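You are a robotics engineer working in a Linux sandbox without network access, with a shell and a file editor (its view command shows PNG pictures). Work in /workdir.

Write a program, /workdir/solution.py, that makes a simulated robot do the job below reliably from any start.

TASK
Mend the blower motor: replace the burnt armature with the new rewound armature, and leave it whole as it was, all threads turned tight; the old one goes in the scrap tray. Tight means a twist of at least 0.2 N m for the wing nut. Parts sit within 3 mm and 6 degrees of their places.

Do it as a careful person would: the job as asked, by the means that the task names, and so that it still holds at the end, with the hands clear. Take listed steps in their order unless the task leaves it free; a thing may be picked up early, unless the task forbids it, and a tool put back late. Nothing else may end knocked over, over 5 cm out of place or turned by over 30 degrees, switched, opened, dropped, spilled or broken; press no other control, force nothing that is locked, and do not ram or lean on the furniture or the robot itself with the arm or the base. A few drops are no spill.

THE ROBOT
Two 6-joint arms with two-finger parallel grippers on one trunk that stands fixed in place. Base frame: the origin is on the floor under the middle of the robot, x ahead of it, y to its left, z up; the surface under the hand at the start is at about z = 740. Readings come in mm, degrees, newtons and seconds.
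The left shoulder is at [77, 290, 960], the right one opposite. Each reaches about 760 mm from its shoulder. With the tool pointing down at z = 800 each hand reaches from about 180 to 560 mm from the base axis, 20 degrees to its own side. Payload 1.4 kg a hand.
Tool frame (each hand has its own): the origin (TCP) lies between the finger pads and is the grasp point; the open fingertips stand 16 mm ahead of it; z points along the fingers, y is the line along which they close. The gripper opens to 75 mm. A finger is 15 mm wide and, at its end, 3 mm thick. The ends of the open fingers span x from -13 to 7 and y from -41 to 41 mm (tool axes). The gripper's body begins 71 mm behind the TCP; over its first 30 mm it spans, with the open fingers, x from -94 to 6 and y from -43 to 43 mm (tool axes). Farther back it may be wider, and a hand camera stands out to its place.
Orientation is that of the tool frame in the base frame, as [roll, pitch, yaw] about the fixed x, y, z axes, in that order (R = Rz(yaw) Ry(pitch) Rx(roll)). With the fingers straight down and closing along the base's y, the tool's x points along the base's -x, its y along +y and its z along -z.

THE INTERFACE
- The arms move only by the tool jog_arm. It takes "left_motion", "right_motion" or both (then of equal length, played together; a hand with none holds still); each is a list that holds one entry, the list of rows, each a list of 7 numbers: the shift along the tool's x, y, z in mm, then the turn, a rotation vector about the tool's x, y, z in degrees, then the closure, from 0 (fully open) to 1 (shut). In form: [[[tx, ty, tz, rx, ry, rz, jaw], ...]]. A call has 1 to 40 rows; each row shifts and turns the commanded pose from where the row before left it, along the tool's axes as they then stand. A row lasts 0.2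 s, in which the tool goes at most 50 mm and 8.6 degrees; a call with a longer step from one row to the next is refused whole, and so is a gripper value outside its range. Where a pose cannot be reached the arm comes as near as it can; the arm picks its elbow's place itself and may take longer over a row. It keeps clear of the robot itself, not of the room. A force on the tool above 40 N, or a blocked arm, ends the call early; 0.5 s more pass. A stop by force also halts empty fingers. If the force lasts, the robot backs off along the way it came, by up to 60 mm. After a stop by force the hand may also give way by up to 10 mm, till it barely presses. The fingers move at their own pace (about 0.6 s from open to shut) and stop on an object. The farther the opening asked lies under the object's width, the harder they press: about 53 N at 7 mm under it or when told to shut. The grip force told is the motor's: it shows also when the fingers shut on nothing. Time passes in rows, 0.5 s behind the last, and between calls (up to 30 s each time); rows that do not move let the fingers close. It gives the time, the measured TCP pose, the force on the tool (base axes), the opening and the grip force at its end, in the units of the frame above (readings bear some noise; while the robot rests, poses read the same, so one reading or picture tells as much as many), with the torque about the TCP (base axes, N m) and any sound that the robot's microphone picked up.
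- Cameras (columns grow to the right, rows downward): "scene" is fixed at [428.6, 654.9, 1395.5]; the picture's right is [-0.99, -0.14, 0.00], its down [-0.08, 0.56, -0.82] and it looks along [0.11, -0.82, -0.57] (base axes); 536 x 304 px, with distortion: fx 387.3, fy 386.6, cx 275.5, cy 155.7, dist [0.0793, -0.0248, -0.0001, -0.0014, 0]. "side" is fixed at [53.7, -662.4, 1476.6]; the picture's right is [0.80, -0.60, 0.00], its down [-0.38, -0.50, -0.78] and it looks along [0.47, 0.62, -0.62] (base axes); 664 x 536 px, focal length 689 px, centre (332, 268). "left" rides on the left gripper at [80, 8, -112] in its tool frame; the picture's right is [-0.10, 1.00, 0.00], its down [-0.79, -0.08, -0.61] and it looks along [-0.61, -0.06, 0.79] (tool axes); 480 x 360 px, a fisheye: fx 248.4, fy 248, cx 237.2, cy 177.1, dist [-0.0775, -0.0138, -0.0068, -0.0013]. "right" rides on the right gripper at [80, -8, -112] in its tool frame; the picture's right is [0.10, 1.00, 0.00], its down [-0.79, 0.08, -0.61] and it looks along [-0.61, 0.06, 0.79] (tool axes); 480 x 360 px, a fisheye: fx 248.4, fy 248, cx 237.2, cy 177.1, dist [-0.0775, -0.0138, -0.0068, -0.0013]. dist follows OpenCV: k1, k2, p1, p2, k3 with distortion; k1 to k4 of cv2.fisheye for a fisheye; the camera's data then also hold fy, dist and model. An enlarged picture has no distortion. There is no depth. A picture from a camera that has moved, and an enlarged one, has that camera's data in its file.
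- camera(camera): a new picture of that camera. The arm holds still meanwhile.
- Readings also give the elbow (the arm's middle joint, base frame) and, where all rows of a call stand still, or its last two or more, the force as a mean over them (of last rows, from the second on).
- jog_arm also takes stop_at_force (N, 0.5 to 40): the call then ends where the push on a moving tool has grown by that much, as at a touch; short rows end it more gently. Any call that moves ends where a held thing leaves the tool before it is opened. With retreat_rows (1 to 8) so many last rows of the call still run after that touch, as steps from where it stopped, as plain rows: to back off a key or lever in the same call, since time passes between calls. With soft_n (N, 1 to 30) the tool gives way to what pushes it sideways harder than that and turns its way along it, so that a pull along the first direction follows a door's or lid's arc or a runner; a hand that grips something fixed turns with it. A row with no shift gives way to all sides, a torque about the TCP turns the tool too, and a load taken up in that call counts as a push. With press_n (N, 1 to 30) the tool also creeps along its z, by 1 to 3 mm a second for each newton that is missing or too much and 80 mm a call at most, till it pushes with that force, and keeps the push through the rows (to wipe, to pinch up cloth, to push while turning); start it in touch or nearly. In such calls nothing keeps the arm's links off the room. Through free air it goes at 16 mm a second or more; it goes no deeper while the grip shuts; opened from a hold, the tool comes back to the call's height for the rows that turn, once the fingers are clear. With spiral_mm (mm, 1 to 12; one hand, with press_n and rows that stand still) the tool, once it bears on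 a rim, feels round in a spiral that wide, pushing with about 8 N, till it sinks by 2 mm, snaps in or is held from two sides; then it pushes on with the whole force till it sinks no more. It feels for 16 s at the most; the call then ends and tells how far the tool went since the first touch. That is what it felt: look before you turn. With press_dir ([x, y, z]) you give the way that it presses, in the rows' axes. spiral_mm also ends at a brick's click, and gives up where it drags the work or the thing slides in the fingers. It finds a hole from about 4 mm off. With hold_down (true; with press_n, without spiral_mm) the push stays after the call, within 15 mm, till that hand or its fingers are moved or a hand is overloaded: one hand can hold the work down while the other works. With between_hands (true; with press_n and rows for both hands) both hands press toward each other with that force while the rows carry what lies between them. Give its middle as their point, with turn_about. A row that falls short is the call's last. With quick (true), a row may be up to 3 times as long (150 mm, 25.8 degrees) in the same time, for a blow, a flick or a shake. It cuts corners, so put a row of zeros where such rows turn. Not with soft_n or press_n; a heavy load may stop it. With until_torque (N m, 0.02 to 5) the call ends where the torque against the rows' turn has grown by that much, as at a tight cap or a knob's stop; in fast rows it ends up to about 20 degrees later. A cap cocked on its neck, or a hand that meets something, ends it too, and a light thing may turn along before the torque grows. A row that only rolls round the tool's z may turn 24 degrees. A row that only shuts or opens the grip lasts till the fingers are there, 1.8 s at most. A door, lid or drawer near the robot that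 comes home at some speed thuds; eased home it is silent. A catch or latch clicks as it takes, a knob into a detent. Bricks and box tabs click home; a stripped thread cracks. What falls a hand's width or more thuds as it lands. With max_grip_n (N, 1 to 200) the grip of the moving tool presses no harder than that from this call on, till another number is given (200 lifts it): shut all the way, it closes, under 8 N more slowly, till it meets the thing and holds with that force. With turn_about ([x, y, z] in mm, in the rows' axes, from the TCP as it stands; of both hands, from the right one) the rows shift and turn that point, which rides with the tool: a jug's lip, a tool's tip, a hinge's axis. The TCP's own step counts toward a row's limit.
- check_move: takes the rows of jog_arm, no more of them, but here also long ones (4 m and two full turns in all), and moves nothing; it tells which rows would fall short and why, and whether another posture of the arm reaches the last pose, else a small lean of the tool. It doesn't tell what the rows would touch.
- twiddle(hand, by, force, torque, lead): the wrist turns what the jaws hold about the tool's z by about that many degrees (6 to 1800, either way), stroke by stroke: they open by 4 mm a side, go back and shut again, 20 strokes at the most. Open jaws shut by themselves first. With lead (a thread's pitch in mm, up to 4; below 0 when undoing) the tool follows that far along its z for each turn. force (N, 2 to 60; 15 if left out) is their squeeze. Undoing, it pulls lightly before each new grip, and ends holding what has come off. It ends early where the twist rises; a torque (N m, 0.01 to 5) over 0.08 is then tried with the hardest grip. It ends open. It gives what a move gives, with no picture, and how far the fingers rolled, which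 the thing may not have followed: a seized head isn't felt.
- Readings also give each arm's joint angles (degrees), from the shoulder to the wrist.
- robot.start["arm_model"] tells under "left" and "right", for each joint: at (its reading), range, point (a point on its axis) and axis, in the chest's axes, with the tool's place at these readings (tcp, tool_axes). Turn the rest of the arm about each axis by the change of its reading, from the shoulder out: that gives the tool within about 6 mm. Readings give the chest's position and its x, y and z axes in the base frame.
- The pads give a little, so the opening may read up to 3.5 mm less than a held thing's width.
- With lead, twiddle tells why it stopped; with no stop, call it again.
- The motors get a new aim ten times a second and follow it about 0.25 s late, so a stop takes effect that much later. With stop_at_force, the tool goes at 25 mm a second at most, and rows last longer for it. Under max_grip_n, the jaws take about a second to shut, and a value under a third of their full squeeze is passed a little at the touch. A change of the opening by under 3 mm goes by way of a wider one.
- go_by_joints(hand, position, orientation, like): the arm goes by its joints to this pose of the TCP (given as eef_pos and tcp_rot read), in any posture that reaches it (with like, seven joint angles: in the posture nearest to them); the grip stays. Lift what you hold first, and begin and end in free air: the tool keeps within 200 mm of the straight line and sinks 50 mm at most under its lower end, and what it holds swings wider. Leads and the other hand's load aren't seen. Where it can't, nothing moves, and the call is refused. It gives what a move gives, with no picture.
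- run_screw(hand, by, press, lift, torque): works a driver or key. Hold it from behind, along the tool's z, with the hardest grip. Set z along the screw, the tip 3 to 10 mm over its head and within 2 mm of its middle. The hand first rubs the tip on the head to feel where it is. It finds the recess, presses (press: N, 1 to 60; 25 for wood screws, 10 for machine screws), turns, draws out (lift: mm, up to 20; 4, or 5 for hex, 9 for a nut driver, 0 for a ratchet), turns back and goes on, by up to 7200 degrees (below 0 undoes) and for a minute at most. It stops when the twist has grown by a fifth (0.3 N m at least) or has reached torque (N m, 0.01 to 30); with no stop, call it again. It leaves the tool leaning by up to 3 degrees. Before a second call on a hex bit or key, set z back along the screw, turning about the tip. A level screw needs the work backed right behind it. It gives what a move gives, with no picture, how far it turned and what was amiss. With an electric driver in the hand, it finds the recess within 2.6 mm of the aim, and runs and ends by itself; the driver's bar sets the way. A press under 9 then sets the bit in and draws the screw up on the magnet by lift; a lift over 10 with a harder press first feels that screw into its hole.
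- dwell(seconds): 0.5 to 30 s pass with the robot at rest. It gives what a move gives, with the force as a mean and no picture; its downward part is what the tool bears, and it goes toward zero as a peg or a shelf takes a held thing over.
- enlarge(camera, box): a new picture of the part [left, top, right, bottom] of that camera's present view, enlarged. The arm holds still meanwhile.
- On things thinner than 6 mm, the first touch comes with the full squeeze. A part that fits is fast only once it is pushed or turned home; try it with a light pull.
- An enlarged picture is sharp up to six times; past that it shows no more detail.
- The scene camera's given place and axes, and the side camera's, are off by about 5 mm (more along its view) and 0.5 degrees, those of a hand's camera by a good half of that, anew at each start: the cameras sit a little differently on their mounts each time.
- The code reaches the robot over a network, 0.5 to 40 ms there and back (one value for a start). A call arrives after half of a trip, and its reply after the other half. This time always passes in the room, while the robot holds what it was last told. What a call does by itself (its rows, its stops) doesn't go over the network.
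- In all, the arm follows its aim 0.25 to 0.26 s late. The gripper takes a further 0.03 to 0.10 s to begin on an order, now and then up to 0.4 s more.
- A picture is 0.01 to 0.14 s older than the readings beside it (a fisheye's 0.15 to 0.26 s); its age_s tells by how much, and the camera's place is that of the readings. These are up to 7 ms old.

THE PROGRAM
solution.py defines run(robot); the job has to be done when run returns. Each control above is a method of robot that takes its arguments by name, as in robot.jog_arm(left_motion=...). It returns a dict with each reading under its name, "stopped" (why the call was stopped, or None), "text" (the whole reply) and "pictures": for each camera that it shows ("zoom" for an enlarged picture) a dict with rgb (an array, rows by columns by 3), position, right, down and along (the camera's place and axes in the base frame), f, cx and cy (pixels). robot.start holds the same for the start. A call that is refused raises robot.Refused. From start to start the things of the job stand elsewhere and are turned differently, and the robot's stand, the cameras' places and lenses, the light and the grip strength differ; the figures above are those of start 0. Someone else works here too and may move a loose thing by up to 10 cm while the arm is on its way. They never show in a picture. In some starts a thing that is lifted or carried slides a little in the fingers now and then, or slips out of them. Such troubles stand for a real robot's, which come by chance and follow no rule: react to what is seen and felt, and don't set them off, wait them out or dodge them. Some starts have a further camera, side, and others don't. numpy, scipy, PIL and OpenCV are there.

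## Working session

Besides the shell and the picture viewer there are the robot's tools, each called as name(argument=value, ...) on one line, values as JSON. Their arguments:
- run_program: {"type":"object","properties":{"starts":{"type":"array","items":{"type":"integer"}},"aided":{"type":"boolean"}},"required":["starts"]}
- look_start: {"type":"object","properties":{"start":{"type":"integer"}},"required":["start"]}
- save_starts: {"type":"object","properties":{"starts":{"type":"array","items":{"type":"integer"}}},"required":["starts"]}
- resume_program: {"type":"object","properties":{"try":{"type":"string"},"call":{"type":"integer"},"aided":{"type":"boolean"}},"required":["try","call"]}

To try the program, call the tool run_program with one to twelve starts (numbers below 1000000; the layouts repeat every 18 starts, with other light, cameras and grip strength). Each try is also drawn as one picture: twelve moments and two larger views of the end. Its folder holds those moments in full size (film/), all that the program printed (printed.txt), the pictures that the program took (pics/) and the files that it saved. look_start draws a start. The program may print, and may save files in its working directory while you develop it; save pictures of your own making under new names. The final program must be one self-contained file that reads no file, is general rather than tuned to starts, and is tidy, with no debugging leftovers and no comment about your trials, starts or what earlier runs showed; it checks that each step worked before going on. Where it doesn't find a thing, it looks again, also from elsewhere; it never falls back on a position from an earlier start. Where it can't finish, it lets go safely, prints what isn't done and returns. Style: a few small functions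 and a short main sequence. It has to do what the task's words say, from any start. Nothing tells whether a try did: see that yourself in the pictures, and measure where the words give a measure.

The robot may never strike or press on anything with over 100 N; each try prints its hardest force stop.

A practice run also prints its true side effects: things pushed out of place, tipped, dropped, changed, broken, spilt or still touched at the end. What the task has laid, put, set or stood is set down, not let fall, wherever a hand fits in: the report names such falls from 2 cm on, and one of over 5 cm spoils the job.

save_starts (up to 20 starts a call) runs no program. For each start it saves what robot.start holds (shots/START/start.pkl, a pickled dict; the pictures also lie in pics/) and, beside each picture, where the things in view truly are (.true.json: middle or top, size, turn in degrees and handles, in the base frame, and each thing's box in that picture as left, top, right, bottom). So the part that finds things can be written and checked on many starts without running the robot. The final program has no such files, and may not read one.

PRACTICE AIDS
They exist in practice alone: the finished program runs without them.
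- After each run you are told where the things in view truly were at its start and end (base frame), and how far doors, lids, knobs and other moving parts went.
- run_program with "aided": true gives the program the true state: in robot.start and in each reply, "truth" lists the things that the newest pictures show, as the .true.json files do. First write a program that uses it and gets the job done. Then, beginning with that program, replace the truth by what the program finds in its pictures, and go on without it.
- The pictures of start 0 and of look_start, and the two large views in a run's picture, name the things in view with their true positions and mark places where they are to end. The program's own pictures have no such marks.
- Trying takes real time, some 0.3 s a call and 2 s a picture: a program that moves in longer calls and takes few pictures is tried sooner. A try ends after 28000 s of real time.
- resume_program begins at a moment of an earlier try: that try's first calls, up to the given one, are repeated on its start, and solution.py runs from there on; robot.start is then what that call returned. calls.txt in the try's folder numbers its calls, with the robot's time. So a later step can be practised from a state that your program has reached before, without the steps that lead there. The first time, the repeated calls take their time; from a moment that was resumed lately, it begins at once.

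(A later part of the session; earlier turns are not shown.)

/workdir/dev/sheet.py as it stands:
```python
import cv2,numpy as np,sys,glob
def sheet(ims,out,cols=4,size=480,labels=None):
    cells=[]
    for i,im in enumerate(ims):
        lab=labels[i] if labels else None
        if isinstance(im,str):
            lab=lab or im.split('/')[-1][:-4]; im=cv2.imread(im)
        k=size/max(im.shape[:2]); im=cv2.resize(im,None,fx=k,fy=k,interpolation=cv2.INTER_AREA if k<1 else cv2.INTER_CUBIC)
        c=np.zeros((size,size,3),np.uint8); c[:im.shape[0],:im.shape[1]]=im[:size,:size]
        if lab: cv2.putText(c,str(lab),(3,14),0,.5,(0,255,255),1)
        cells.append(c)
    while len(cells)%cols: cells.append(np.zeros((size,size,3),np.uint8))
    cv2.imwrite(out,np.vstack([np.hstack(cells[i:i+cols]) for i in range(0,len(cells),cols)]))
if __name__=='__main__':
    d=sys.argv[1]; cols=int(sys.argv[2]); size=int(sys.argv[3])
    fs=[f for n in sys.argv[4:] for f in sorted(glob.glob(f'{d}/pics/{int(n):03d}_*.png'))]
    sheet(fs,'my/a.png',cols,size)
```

```bash
cd /workdir; cat src/g_nuts.py dev/x9.py dev/dbg.py build.sh dev/lg.sh
```

```text
# ---------------------------------------------------------------- the wing nuts

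PITCH, FREE_Z = 1.0, 104.9


def heading(T):
    return np.degrees(np.arctan2(T[..., 1, 0], T[..., 0, 0]))


class Wrench:
    """Turns a nut on its stud stroke by stroke, gripping its wing tips or, a quarter turn on, its hub."""

    def __init__(self, bench, nut):
        self.bench, self.nut = bench, nut
        self.stud = frame((0, np.sign(nut.place[1, 3]) * STUD_Y, 0))
        yaws, options = np.arange(-240, 241, 5.), []
        for arm in bench.arms:
            for self.lean in range(5, 41, 5):
                tools = self.tool(yaws, np.array([[NUT_Z], [STUD_TOP + 25]]), True)
                ease = arm.solve(tools)[1].min(0)
                ease[ease > 0] *= bench.room(tools[0, ease > 0], 45, but=[nut]) > 0
                for sweep in (90, 180):
                    least = minimum_filter1d(ease, sweep // 5 + 3, mode="constant")
                    if least.max() > 4:
                        options.append((min(least.max(), 20) + sweep / 5 - self.lean / 2, arm, self.lean, sweep, yaws[least.argmax()]))
        if not options:
            raise Trouble("no arm can turn the wing nut")
        _, self.arm, self.lean, self.sweep, self.middle = max(options, key=lambda option: option[0])
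        note("wrench", self.arm.side, self.lean, self.sweep, self.middle, round(_ - self.sweep / 5 + self.lean / 2))

    def tool(self, yaw, height, tips):
        point = np.multiply.outer(height + (TIP_Z if tips else HUB_Z), (0, 0, 1))
        return self.bench.motor.pose @ self.stud @ pointing(point, yaw, self.lean) @ frame(np.negative(TIP_PAD if tips else HUB_PAD))

    @property
    def height(self):
        return self.nut.place[2, 3]

    def swing(self, start, end, tips, climb=0, step=15, **options):
        yaws = np.linspace(start, end, int(abs(end - start) / (step + .1)) + 2)[1:]
        self.arm.follow(self.arm.trace(self.tool(yaws, self.height + climb * (yaws - start) / 360, tips)), quick=step > 8, **options)

    def next_grip(self, way):
        """The yaw of the grip that allows the longest stroke this way round, and whether it is on the tips."""
        end = self.middle + way * self.sweep / 2
        across = heading(self.nut.place) + 90
        yaw = end - way * (self.sweep + 4 - (way * (across - end) + 4) % self.sweep)
        return yaw, abs((yaw - across + 90) % 180 - 90) < 45

    def come(self, way):
        """Bring the open hand over the nut and down round it."""
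        self.yaw, tips = self.next_grip(way)
        self.arm.grip(45)
        self.bench.travel(self.arm, self.tool(self.yaw, self.height, True) @ BACK)
        see(self.bench, self.arm, self.nut)
        self.arm.follow(self.arm.line(self.tool(self.yaw, self.height + 8, True), 10))
        see(self.bench, self.arm, self.nut)

    def grasp(self, way):
        arm = self.arm
        yaw, self.tips = self.next_grip(way)
        self.swing(self.yaw, yaw, self.tips)
        self.yaw = yaw
        for higher in (0, 1.5, .5):
            tool = self.tool(yaw, self.height + higher, self.tips)
            arm.settle(tool, 2 if self.tips else 1.3)
            arm.grip(0)
            state(arm, f"grasp {yaw:.0f} {self.tips} z {self.height:.2f}", tool)
            if abs(arm.opening - (30.6 if self.tips else 12.3)) < 1.5:
                return
            arm.grip(45)
            see(self.bench, arm, self.nut)
        raise Trouble("missed the wing nut")

    def turn(self, by, **options):
        """Turn the gripped nut; tells how far it went."""
        before = self.arm.pose
        self.swing(self.yaw, self.yaw + by, self.tips, PITCH, free=False, **options)
        went = by + (heading(self.arm.pose @ inv(before)) - by + 180) % 360 - 180
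        self.yaw += went
        self.nut.place = self.stud @ frame((0, 0, max(self.height + PITCH * went / 360, NUT_Z))) @ spin(heading(self.nut.place) + went)
        return went

    def stroke(self, way, **options):
        return self.turn(self.middle + way * self.sweep / 2 - self.yaw, **options)

    def comes_off(self):
        """Pull lightly, and tell whether the nut came along."""
        arm, before = self.arm, self.arm.pose
        arm.follow(arm.line(up(13) @ before, 4), free=False, relax=False)
        state(arm, "pull", before)
        if (arm.pose - before)[2, 3] > 5:
            self.nut.place, self.nut.base, arm.load = inv(before) @ self.nut.pose, arm, self.nut
            return True
        arm.send([arm.q + arm.bias])
        return False


def unscrew(bench, nut):
    """Ends with the nut lifted in the hand of the arm that is returned."""
    wrench = Wrench(bench, nut)
    wrench.come(1)
    for count in range(60):
        wrench.grasp(1)
        wrench.stroke(1)
        if wrench.height > FREE_Z - .45 and wrench.comes_off():
            lift(bench, wrench.arm)
            return wrench.arm
        wrench.arm.grip(45)
        if count % 4 == 0:
            see(bench, wrench.arm, nut)
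    raise Trouble("a wing nut does not come off")

def spot_for(bench,thing,height):
    m=bench.motor.pose[:3,3]
    xy=np.array([(x,y) for x in range(-170,171,20) for y in range(-170,251,20)])+m[:2]
    far=np.min([norm(xy[:,None]-t.corners[:,:2],axis=2).min(1)-(80 if t.shape is ARMATURE and not t.base else 0) for t in bench.others(thing)],0)
    cost=norm(xy-m[:2]-(-110,50),axis=1)+1000*(far<30+np.ptp(thing.shape.corners[:,:2])/2)+1000*(xy[:,0]<290)
    return frame((*xy[cost.argmin()],TABLE+height))@spin(AROUND)
def set_down(bench,arm,height):
    thing=arm.load; places=inv(bench.motor.pose)@spot_for(bench,thing,height)
    place=lower_plain(bench,arm,bench.motor.pose@places)
    let_go(bench,arm); bench.stand(thing,place,spread(2,2,.3,.1,.1,4))
    arm.follow(arm.line(arm.pose@BACK,10)); see(bench,arm,thing)
def lower_plain(bench,arm,targets):
    thing=arm.load
    eases = ease_at(bench, arm, thing, targets, inv(thing.place)) - .02 * norm(gap(thing.pose, targets)[:, 3:], axis=1)
    P = next(targets[i] for i in np.argsort(-eases) if eases[i] > 0 and hand_fits(bench, thing, targets[i] @ inv(thing.place)))
    tool = lambda height: up(height) @ P @ inv(thing.place)
    bench.travel(arm,tool(25))
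    pic=bench.look(arm,thing,bench.motor); bench.sight(arm,bench.motor,pic); check_hold(bench,arm,pic)
    arm.follow(arm.line(tool(6),6)); arm.settle(tool(6),1.5); state(arm,"above",tool(0))
    arm.follow(arm.line(tool(-5),3),free=False,relax=False); state(arm,"down",tool(0))
    return P
def park(bench,arm):
    bench.travel(arm,pointing((270,300*arm.outward,1020),0,10))
def run(robot):
    robot=Spy(robot); bench=Bench(robot); aided_start(robot,bench); L,R=bench.arms
    park(bench,R)
    m=bench.motor.pose[:3,3]
    bench.travel(L,pointing(m+(-60,20,260),0,20)); L.grip(75); bench.calibrate(L)
    for t in (bench.motor,bench.rest,bench.new,bench.tray):
        pic=bench.look(L,t,margin=20); bench.sight(L,t,pic); snap(t.name.replace(" ",""),pic,bench.others(),L.hand); say(t.name,gap(np.eye(4),t.pose))
    for k,nut in enumerate(bench.nuts):
        arm=unscrew(bench,nut); set_down(bench,arm,0); dump(bench,f"nut{k}.pkl")
    arm,grip=plan(bench,bench.bridge,spot_for(bench,bench.bridge,16))
    pick(bench,arm,bench.bridge,grip); set_down(bench,arm,16); dump(bench,"bridge.pkl")
    holes=np.array([frame((0,45*s,8))@spin(AROUND) for s in SIDES]).reshape(-1,4,4)
    arm,grip=plan(bench,bench.old,bench.rest.pose@holes)
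    pick(bench,arm,bench.old,grip); dump(bench,"old.pkl")
    lower(bench,arm,bench.rest,holes,[(14,1)]); let_go(bench,arm,bench.rest); arm.follow(arm.line(arm.pose@BACK,10)); see(bench,arm,bench.old); dump(bench,"rest.pkl")
    bench.travel(L,pointing(bench.motor.pose[:3,3]+(40,0,150),0,25)); L.look(bench.motor.corners,0)
    arm,grip=plan(bench,bench.new,bench.motor.pose@up(10)@spin(AROUND))
    pick(bench,arm,bench.new,grip); dump(bench,"new.pkl")
    lower(bench,arm,bench.motor,up(10)@spin(AROUND),[(36,1.5),(12,1)]); let_go(bench,arm,bench.motor); arm.follow(arm.line(arm.pose@BACK,10)); see(bench,arm,bench.new); dump(bench,"in.pkl")
    seats=up(91)@spin(np.array([0,180]))
    arm,grip=plan(bench,bench.bridge,bench.motor.pose@seats)
    pick(bench,arm,bench.bridge,grip); dump(bench,"bridge2.pkl")
    lower(bench,arm,bench.motor,seats,[(33,.8),(19,.8)]); let_go(bench,arm,bench.motor); arm.follow(arm.line(arm.pose@BACK,10)); see(bench,arm,bench.bridge); dump(bench,"bridge3.pkl")


import pickle, time, os
np.set_printoptions(precision=2, suppress=True, linewidth=170)
def draw(picture, things, scale=1.5, hide=()):
    im=cv2.resize(np.ascontiguousarray(picture.rgb[:,:,::-1]),None,fx=scale,fy=scale,interpolation=cv2.INTER_CUBIC)
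    for k,t in enumerate(things):
        if (t.shape.stuff=="vague").all(): continue
        uv=(picture.outline(t.shape,t.pose,[o for o in list(things)+list(hide) if o is not t],3)[1]+.5)*scale-.5
        for p in uv: cv2.circle(im,(int(p[0]*8),int(p[1]*8)),5,[(0,255,0),(255,0,255),(255,255,0),(0,0,255),(0,255,255)][k%5],-1,cv2.LINE_AA,3)
    return im
LOG=open("log.txt","w") if os.path.exists("solution.py") and not os.path.exists("src") else None
def say(*a):
    print(*a,file=LOG,flush=True)
COUNT=[0]
def snap(tag,picture,things,hide=()):
    COUNT[0]+=1; cv2.imwrite(f"v{COUNT[0]:03d}_{tag}.jpg",draw(picture,things,1.25,hide))
def state(A,tag="",T=None):
    r=A.reply; h=A.side
    say(f"#{len(CALLS)} {r['t']:.0f}s",tag,"at",A.pose[:3,3],"" if T is None else gap(T,A.pose),"F",r[h+"_force"],"M",r[h+"_ft_torque"],"o",A.opening,r[h+"_grasp_force"],"q",A.q.round(0).astype(int),"b",A.bias)
def truth(robot):
    t=robot.start["truth"]; t=t["things"] if isinstance(t,dict) else t
    return {x["name"]:x for x in t}

CALLS=[]
class Spy:
    def __init__(s,robot): s.r=robot; s.start=robot.start; s.Refused=robot.Refused; s.f=open("calls.pkl","wb")
    def __getattr__(s,name):
        def call(**kw):
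            r=getattr(s.r,name)(**kw); CALLS.append(name)
            pickle.dump((name,kw,{k:v for k,v in r.items() if k!="pictures"}),s.f); s.f.flush()
            odd=[l for l in r["text"].split("\n") if not l.startswith(("t:","left_","right_","chest ","left joints allow","right joints allow","truth"))]
            if odd and name not in ("enlarge","camera","check_move"): say("   !!",len(CALLS),name,odd)
            return r
        return call
note=say
def aided_start(robot,bench):
    t=truth(robot); M=frame((*t["brush bridge"]["centre"][:2],TABLE))
    bench.stand(bench.motor,M); bench.stand(bench.rest,M@frame((-2,-220,0))); bench.stand(bench.tray,M@frame((18,-420,0)))
    c=t["rewound armature"]["centre"]; bench.stand(bench.new,frame((c[0],c[1],c[2]-56)))
    if "leaflet" in t: bench.stand(bench.leaflet,frame((*t["leaflet"]["centre"][:2],TABLE),(0,0,t["leaflet"]["yaw"]+90)))
def dump(bench,name="bench.pkl"):
    owners=bench.arms+bench.things
    d={"cov":bench.cov,"calls":len(CALLS),"arms":[{k:getattr(a,k) for k in ("errors","command","bias","jaw","mount","knows_mount","looked_from")}|{"load":a.load and owners.index(a.load)} for a in bench.arms],
       "things":[(t.place,t.base and owners.index(t.base)) for t in bench.things]}
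    pickle.dump(d,open(name,"wb")); say("DUMP",name,len(CALLS))
def restore(bench,blob):
    d=pickle.loads(blob); owners=bench.arms+bench.things; bench.cov=d["cov"]
    for a,v in zip(bench.arms,d["arms"]):
        for k,x in v.items(): setattr(a,k,x)
        if a.load is not None: a.load=owners[a.load]
    for t,(p,b) in zip(bench.things,d["things"]): t.place=p; t.base=None if b is None else owners[b]
#!/bin/sh
cat src/[a-g]_*.py dev/dbg.py "$@" > solution.py && python3 -m py_compile solution.py
#!/bin/sh
sed 's/ q \[.*//; s/  */ /g; s/\[ /[/g; s/ \]/]/g' runs/$1/log.txt | sed -E 's/^(sight.*\] [0-9.]+) \[.*/\1/'
```

View /workdir/start0/pics/000_side.png

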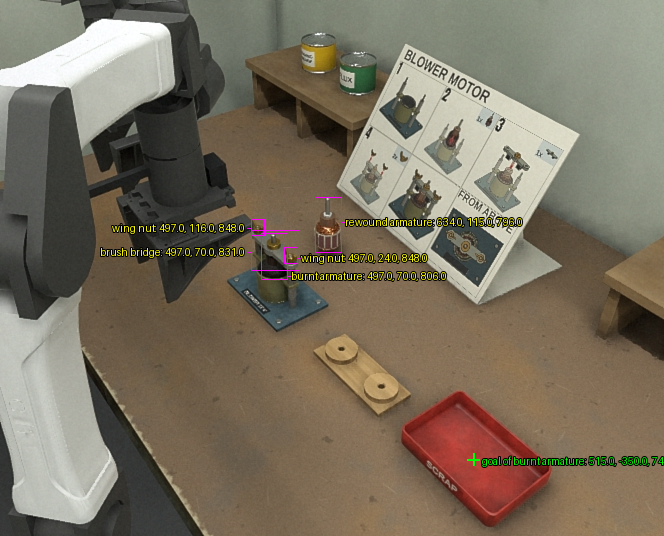

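```bash
cd /workdir; ls runs | tail -20; ls runs/021_start0 | head -80; cat dev/off.py dev/dry.py; sh dev/lg.sh 021_start0 | tail -120
```

```text
019_start0
019_start1
019_start10
019_start11
019_start2
019_start3
019_start4
019_start5
019_start6
019_start7
019_start8
019_start9
020_start0
020_start1
020_start3
020_start8
021_start0
021_start1
021_start3
021_start8
bridge.pkl
bridge2.pkl
bridge3.pkl
calls.pkl
calls.txt
film
film.png
in.pkl
log.txt
new.pkl
nut0.pkl
nut1.pkl
old.pkl
pics
printed.txt
rest.pkl
solution.py
v001_motor.jpg
v002_rest.jpg
v003_newarmature.jpg
v004_scraptray.jpg
v005_refine.jpg
v006_refine.jpg
v007_refine.jpg
v008_refine.jpg
v009_refine.jpg
v010_refine.jpg
v011_refine.jpg
v012_refine.jpg
v013_refine.jpg
v014_refine.jpg
v015_see.jpg
v016_refine.jpg
v017_refine.jpg
v018_refine.jpg
v019_refine.jpg
v020_refine.jpg
v021_refine.jpg
v022_refine.jpg
v023_see.jpg
v024_refine.jpg
v025_refine.jpg
v026_refine.jpg
v027_refine.jpg
v028_see.jpg
v029_refine.jpg
v030_refine.jpg
v031_refine.jpg
v032_refine.jpg
v033_refine.jpg
v034_refine.jpg
v035_refine.jpg
v036_refine.jpg
v037_refine.jpg
v038_see.jpg
v039_see.jpg
v040_refine.jpg
v041_refine.jpg
v042_refine.jpg
v043_refine.jpg
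v044_refine.jpg
v045_refine.jpg
v046_refine.jpg
v047_refine.jpg
v048_refine.jpg
v049_refine.jpg
v050_see.jpg
v051_see.jpg
v052_refine.jpg
v053_refine.jpg
v054_refine.jpg
v055_refine.jpg
v056_refine.jpg
v057_refine.jpg
v058_refine.jpg
v059_refine.jpg
import glob,json,pickle,sys
for f in sorted(glob.glob('src/[a-h]_*.py'))+['dev/dbg.py']: exec(compile(open(f).read(),f,'exec'))
from sheet import sheet
class Fake:
    def __init__(s,n): s.start=pickle.load(open(f'shots/{n}/start.pkl','rb'))
def eye_of(d):
    E=frame(d['position']); E[:3,:3]=Rotation.from_matrix(np.array([d['right'],d['down'],d['along']]).T).as_matrix(); return E
def loadpic(f,eye=None):
    d=json.load(open(f[:-4]+'.json')); d['rgb']=cv2.imread(f)[:,:,::-1].copy()
    return Picture(d,eye_of(d))
def true_things(n):
    out={}
    for f in glob.glob(f'shots/{n}/pics/*.true.json'):
        for t in json.load(open(f))['things']: out[t['name']]=t
    return out
def calls(run):
    f=open(f'runs/{run}/calls.pkl','rb'); out=[]
    while 1:
        try: out.append(pickle.load(f))
        except EOFError: return out
"""Kinematic dry run: python dev/dry.py main.py layouts..."""
import sys
exec(open('dev/off.py').read())
exec(compile(open(sys.argv[1]).read(),sys.argv[1],'exec'))
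VERB=os.environ.get('V','plan,wrench').split(',')
def say(*a):
    if 'all' in VERB or str(a[0]).strip() in VERB: print('   ',*a)
note=say
def snap(*a,**k): pass
def dump(*a,**k): pass
def state(A,tag="",T=None): say("state",tag,A.pose[:3,3],A.q.round())
Spy=lambda r:r
def fit(picture,shape,pose,others,cov,pivot): return np.zeros(6),.9,np.diag([100.]*6)
class P: eye=None
class Reply(dict): pass
def look(s,points,margin=0):
    p=P(); p.eye=s.pose@s.mount; N['pics']+=1; return p
Arm.look=look
def follow(s,path,jaw=None,free=True,relax=True,**o):
    b=BENCH[0]; N['calls']+=1; N['rows']+=len(path)+4.5
    held=[t for t in b.things if t.place is not None and norm(t.middle-s.pose[:3,3])<45 and s.opening<35 and not s.load]
    q=path[-1]
    if s.load and s.load.base is s and not relax and o=={}: q=s.trace(up(3)@s.true(q))
    s.q=q
    if jaw is not None: s.grip(jaw)
def send(s,c,jaw=None,**o):
    N['calls']+=1; N['rows']+=4
    if jaw is None: return
    s.jaw=s.opening=jaw
    if jaw==0:
        ds=np.linspace(35,0,141)
        for t in BENCH[0].others():
            pts=apply(inv(t.pose)@s.pose,np.array([[(x,d,z) for x in (-4,0,4) for z in (0,4,8,12,15)] for d in ds]))
            hit=t.shape.distance(pts).min(1)<=0
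            if hit.any(): s.opening=max(s.opening,2*ds[hit.argmax()]-.8)
Arm.follow=follow; Arm.send=send
BENCH=[None]; init=Bench.__init__
def binit(s,r): init(s,r); BENCH[0]=s
Bench.__init__=binit
import traceback
for n in map(int,sys.argv[2:]):
    r=Fake(n); r.start['truth']=list(true_things(n).values()); N=dict(pics=0,calls=0,rows=0); t0=time.time(); print(n)
    try: run(r)
    except Exception as e: print('  FAILED',repr(e),[(f.name,f.lineno) for f in traceback.extract_tb(e.__traceback__)][1:])
    print('   ',N,round(time.time()-t0),'s')
refine brush bridge [-0.23 0.06 -0.54 0.09 -0.4 0.03] 0.82 place [-0.23 0.06 90.46 0.09 -0.4 0.03]
sight motor [0.13 -1.8 -0.23 0.01 -0.14 -0.15] 0.89
refine brush bridge [-0.19 -0.04 0.24 0.21 0.35 0.33] 0.84 place [-0.42 0.02 90.7 0.3 -0.05 0.36]
#221 372s at grip at [495.07 71.94 858.71] [0.4 0.48 1.13 -0.23 -0.11 0.23] F [0.3, -0.3, -0.5] M [-0.04, 0.04, 0.01] o 39.5 0.0
#222 373s shut at [495.46 72.44 858.7] [0.79 0.98 1.13 -0.15 -0.17 0.28] F [-0.7, -0.5, 1.2] M [0.0, 0.0, 0.03] o 20.4 52.4
#225 378s lifted at [495.45 73.46 900.21] [-0.01 1.02 -3.49 0.12 0.45 -0.02] F [-2.7, 1.9, -1.5] M [0.01, -0.06, 0.0] o 20.4 53.2
refine brush bridge [0.27 0.69 -0.27 0.12 0.14 0.43] 0.81 place [8.9 -0.16 26.73 -0.11 -154.69 0.4]
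travel left [345.52 221.65 808.97] level 939 spare 2.0 [9.22 25.]
sight motor [-0.83 0.16 -0.05 0.16 0.11 -0.17] 0.79
refine brush bridge [0.16 0.07 -0.34 -0.1 -0.46 -0.03] 0.79 place [8.7 -0.15 27.18 -0.11 -155.15 0.25]
#231 388s above at [344.98 220.94 789.56] [-0.39 -0.64 5.24 -0.09 -0.06 -0.13] F [1.8, -0.5, -1.1] M [-0.02, 0.07, -0.04] o 20.4 52.8
#232 390s down at [344.67 221.85 783.08] [-0.7 0.27 -1.24 -0.02 0.11 0.1] F [-2.7, 0.2, 5.5] M [0.1, 0.02, 0.03] o 20.4 53.0
#233 391s opened at [344.26 221.45 783.06] F [0.1, 0.2, -0.5] M [-0.01, 0.02, 0.03] o 40.4 0.1
sight brush bridge [-0.58 -0.39 -0.27 -0.1 -0.15 -0.5] 0.86
DUMP bridge.pkl 235
plan burnt armature left 26 lean 40.0
travel left [464.44 71.95 888.68] level 827 spare 1.9 [25. 22.67]
sight motor [1.12 1.03 -0.28 -0.02 0.12 0.2] 0.85
refine burnt armature [0.2 0.07 -0.17 -0.01 0.52 1.29] 0.81 place [0.2 0.07 9.83 -0.01 0.51 1.29]
sight motor [-0.87 -0.7 -0.77 -0.02 0.18 0.15] 0.87
refine burnt armature [0.31 -0.09 -0.15 0.01 0.24 1.71] 0.81 place [0.51 -0.02 9.68 -0.02 0.75 3.01]
#241 404s at grip at [496.03 71.21 854.45] [0.63 -0.31 0.49 -0.12 -0.18 -0.17] F [-0.8, 1.1, -0.9] M [-0.03, -0.07, 0.03] o 36.4 0.1
#242 405s shut at [496.25 71.59 854.32] [0.85 0.08 0.36 -0.03 -0.18 -0.1] F [-1.2, 0.7, -0.4] M [-0.04, 0.0, 0.04] o 7.4 52.8
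#246 412s lifted at [489.54 76.53 899.41] [-6.71 4.93 -14.91 1.09 2.8 0.31] F [0.8, -0.9, -5.6] M [0.04, 0.02, 0.01] o 7.4 53.1
refine burnt armature [0.19 -0.02 -0.08 -0.11 -4.21 0.16] 0.62 place [57.17 -0.58 87.45 -0.53 -144.01 -0.24]
DUMP old.pkl 247
travel left [494.29 -100.32 877.39] level 967 spare 2.0 [-1.75 14.8]
sight rest [-1.48 0.53 3.72 -0.42 0.15 -0.04] 0.72
refine burnt armature [-0.02 0.08 0.64 0.59 0.43 -0.04] 0.67 place [57.98 -0.33 86.14 -0.43 -143.29 -0.11]
 stage 25 [-11.82 12.15 -14.8 2.83 2.41 0.45]
sight rest [-0.16 -0.52 -0.29 0.2 0.15 0.12] 0.75
refine burnt armature [0.06 -0.17 -0.08 0.25 0.04 -0.08] 0.71 place [58.2 -0.14 86.09 -0.27 -143.08 0.05]
 stage 14 [-4.46 6.47 -4.1 1.45 0.83 -0.19]
sight rest [-0.26 -0.62 0.21 0.06 0.04 -0.03] 0.75
refine burnt armature [-0.14 0.18 0.18 0.07 0.01 0.04] 0.7 place [58.37 -0.03 85.75 -0.3 -143.02 0.12]
 stage 14 [-2.55 3.32 -3.09 0.45 0.52 0.04]
sight rest [0.28 0.1 0.17 0.07 -0.03 0.05] 0.75
refine burnt armature [0.01 -0.03 -0.04 -0.04 -0.02 0.12] 0.71 place [58.32 -0.07 85.84 -0.45 -143.06 0.15]
 stage 14 [-0.9 1.06 -1.31 0.16 0.2 0.14]
sight rest [-0.37 -0.37 0.68 -0.02 0.06 -0.04] 0.74
refine burnt armature [-0.17 0.16 0.13 0.04 -0.11 -0.04] 0.73 place [58.35 0.11 85.65 -0.36 -143.11 0.26]
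 stage 14 [-0.67 1.72 -4.35 0.36 -0.06 -0.09]
#281 453s down at [494.98 -101.25 851.03] [1. -0.7 -0.71 -0.11 -0.24 0.14] F [0.2, -0.6, 0.3] M [0.16, 0.12, -0.03] o 7.5 52.8
#282 454s opened at [503.44 -109.09 863.41] F [1.4, -1.8, -1.4] M [0.03, 0.03, -0.03] o 36.5 0.0
sight rest [0.65 -0.48 -1.61 0.4 -0.13 0.14] 0.8
refine burnt armature [-0.49 0.41 0.61 -0.42 0.28 -0.83] 0.78 place [0.95 44.53 7.92 -0.52 -0.17 -45.7]
DUMP rest.pkl 284
travel left [539.03 71.49 890.14] level 890 spare 5.0 [25. 25.]
plan new armature left 26 lean 40.0
travel left [608.17 127.16 877.76] level 908 spare 2.0 [25. 7.65]
sight new armature [-1.18 -2.33 -4.13 -0.19 -0.53 1.54] 0.79
sight new armature [-0.46 -1.56 -0.02 0.32 -0.16 1.] 0.84
#295 471s at grip at [635.13 116.83 843.39] [0.16 -0.26 0.46 -0.06 -0.09 0.04] F [-2.0, 0.8, 0.2] M [-0.03, 0.03, -0.03] o 36.5 0.0
#296 472s shut at [636.8 115.94 845.82] [1.83 -1.16 2.9 -0.19 -0.46 0.02] F [1.0, -0.3, 1.5] M [0.03, 0.11, -0.02] o 7.5 52.8
#300 477s lifted at [628.74 118.55 846.91] [-8.06 2.61 -13.91 0.83 2.49 0.04] F [0.9, 0.6, -2.9] M [0.04, 0.02, 0.01] o 7.5 52.6
refine new armature [-0.33 -0.48 -0.17 -0.69 0.03 -0.04] 0.84 place [66.53 -1.16 83.83 -18.41 -138.61 5.9]
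DUMP new.pkl 301
travel left [495.88 72.62 917.09] level 907 spare 1.7 [-0.27 13.2]
sight motor [1.75 2.74 3.77 -0.48 -0.07 -0.32] 0.88
refine new armature [-0.28 -0.13 -0.08 0.6 -1.71 -0.76] 0.75 place [64.54 0.58 85.47 -17.31 -140.32 6.7]
 stage 60 [-11.61 2.19 -17.71 2.21 1.19 -0.83]
sight motor [0.59 1.1 -0.06 0.04 0.01 0.1] 0.87
refine new armature [0.22 -0.11 -0.05 0.12 0.21 0.13] 0.77 place [64.72 0.65 85.4 -17.41 -140.09 6.86]
 stage 36 [-8.47 2.9 -5.46 0.97 1.77 0.13]
sight motor [-0.47 -1.22 -0.07 -0.08 0.06 -0.01] 0.86
refine new armature [-0.16 -0. 0.06 -0.02 -0.17 0.08] 0.78 place [64.54 0.65 85.45 -17.52 -140.25 6.9]
 stage 36 [0.43 1.44 -1.45 0.3 -0.23 -0.02]
sight motor [0.52 0.9 0.09 0.02 0.02 -0.03] 0.86
refine new armature [-0.07 0.04 -0.01 -0.05 -0.05 0.18] 0.8 place [64.5 0.62 85.48 -17.76 -140.29 6.93]
 stage 36 [-0.28 -0.1 -0.68 -0.09 0.02 0.33]
sight motor [-0.11 -0.46 -0.06 0.03 0.06 -0.03] 0.87
refine new armature [0.4 -0.28 -0.12 0.72 0.64 -0.35] 0.83 place [65.41 1.42 84.95 -17.02 -139.6 7.52]
 stage 12 [1.15 -0.53 3.28 0.43 0.11 -0.37]
sight motor [-0.08 -0.46 -0.12 -0.02 -0. -0.05] 0.87
refine new armature [0.08 -0.05 -0.02 0.04 0.01 -0.01] 0.85 place [65.39 1.45 85. -16.98 -139.59 7.56]
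 stage 12 [1.01 -0.07 -0.32 0.1 -0.12 0.03]
sight motor [-0.11 -0.13 0.04 0.01 0.01 -0.01] 0.88
refine new armature [-0.02 -0.03 -0.08 -0.14 -0.26 0.11] 0.84 place [65.03 1.29 85.38 -17.18 -139.85 7.48]
 stage 12 [1.5 -0.36 -0.31 -0.05 -0.39 0.14]
sight motor [-0.28 -0.22 0.16 -0.06 0.03 -0.07] 0.88
refine new armature [0.21 -0.04 -0.11 -0.04 0.01 0.15] 0.84 place [64.93 1.24 85.6 -17.38 -139.82 7.5]
 stage 12 [1.28 -0.14 0.11 -0.14 -0.16 0.08]
#340 521s down at [496.6 72.5 860.46] [0.89 -0.84 2.84 -0.16 -0.55 -0.17] F [2.8, -1.3, -1.5] M [0.05, 0.05, -0.03] o 7.5 53.3
#341 522s opened at [501.9 69.95 868.1] F [0.0, 0.2, -1.3] M [0.04, 0.03, -0.01] o 36.5 0.0
sight motor [0.26 0.39 -0.44 0.16 0.09 -0.07] 0.86
refine new armature [0.21 0.48 -2.91 -0.22 -0.43 -0.53] 0.8 place [2.13 -0.65 9.97 -0.37 -0.98 -0.7]
DUMP in.pkl 343
plan brush bridge left 28 lean 25.0
travel left [325.64 221.16 823.35] level 823 spare 12.7 [40. 34.62]
sight brush bridge [-1.32 1.2 -0.5 0.22 -0.04 -0.03] 0.86
sight brush bridge [0.43 -0.05 -0.22 -0.06 -0. 0.12] 0.85
#352 536s at grip at [344.68 220.94 783.6] [0.21 -0.16 1.04 0.02 -0.06 -0.13] F [0.9, 0.5, -0.2] M [-0.02, 0.01, -0.01] o 39.5 0.0
#353 537s shut at [344.86 219.94 783.9] [0.39 -1.17 1.34 -0.14 -0.13 -0.24] F [-0.9, 0.9, 0.1] M [-0.04, -0.03, -0.03] o 20.4 53.0
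#354 539s lifted at [345.54 219.73 800.56] [0.68 -0.21 1.66 -0.05 -0.04 -0.06] F [-1.3, 0.6, 0.4] M [-0.02, 0.0, -0.01] o 20.4 53.7
refine brush bridge [-0.09 -1.06 -0.03 -0.2 0.17 -0.49] 0.75 place [8.86 0.05 26.74 0.31 -154.7 -0.16]
DUMP bridge2.pkl 355
travel left [496.15 71.64 904.22] level 931 spare 1.2 [16.46 12.5]
sight motor [-0.55 -0.55 0.3 0. 0. 0.06] 0.89
refine brush bridge [-0.05 -0.13 0.14 0.18 0.07 0.29] 0.83 place [8.87 0.03 26.58 -0.03 -154.63 0.17]
 stage 45 [1.55 0.06 -0.01 -0.01 -0.19 -0.01]
sight motor [0.37 0.47 0.11 -0.04 -0.01 0.02] 0.9
refine brush bridge [0.08 -0.06 -0.07 0.09 0.15 0.11] 0.82 place [8.89 0.02 26.65 -0.15 -154.48 0.31]
 stage 33 [0.09 -0.8 -0.4 0.07 0.05 0.06]
sight motor [0.46 1.37 -0.12 0.06 0.09 0.11] 0.9
refine brush bridge [-0.09 -0.05 0.06 0. -0.06 0.01] 0.84 place [8.92 -0.03 26.57 -0.15 -154.54 0.32]
 stage 33 [-1.09 -0.86 0.15 -0.03 0.14 -0.16]
sight motor [-0.21 -0.09 0.09 -0.03 -0.03 0.06] 0.89
refine brush bridge [0.01 -0.02 -0.01 0.06 0.03 0.08] 0.8 place [8.92 -0.01 26.58 -0.25 -154.52 0.42]
 stage 33 [-0.07 0.18 0.07 0.05 0.12 0.14]
sight motor [0.24 -1.01 -0.21 0.03 -0.08 -0.07] 0.9
refine brush bridge [0.04 -0.01 0.01 -0.02 0.03 -0.] 0.82 place [8.89 -0.04 26.58 -0.25 -154.49 0.39]
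 stage 19 [-0.59 0.56 1.04 0.01 -0.07 0.02]
sight motor [-0.33 -0. 0.16 0.04 0.12 -0.01] 0.91
refine brush bridge [0.06 -0. -0.06 0. 0.02 0.03] 0.83 place [8.87 -0.03 26.66 -0.29 -154.47 0.41]
 stage 19 [0.08 0.48 -0.55 0.07 0.03 0.13]
#381 571s down at [496.38 72.06 858.39] [0.31 0.2 -0.76 -0.02 -0.04 0.16] F [-1.0, 0.3, 1.7] M [0.14, 0.09, 0.06] o 20.4 53.0
#382 572s opened at [496.46 71.96 858.8] F [-1.0, 0.7, 0.3] M [0.02, 0.04, -0.01] o 40.4 0.1
sight motor [-0.48 -0.56 0.11 0.01 0.08 -0.15] 0.9
refine brush bridge [0.05 0.09 0.25 0.13 -0.28 -0.29] 0.82 place [0.38 0.3 90.5 0.12 -0.31 -0.14]
DUMP bridge3.pkl 384
```

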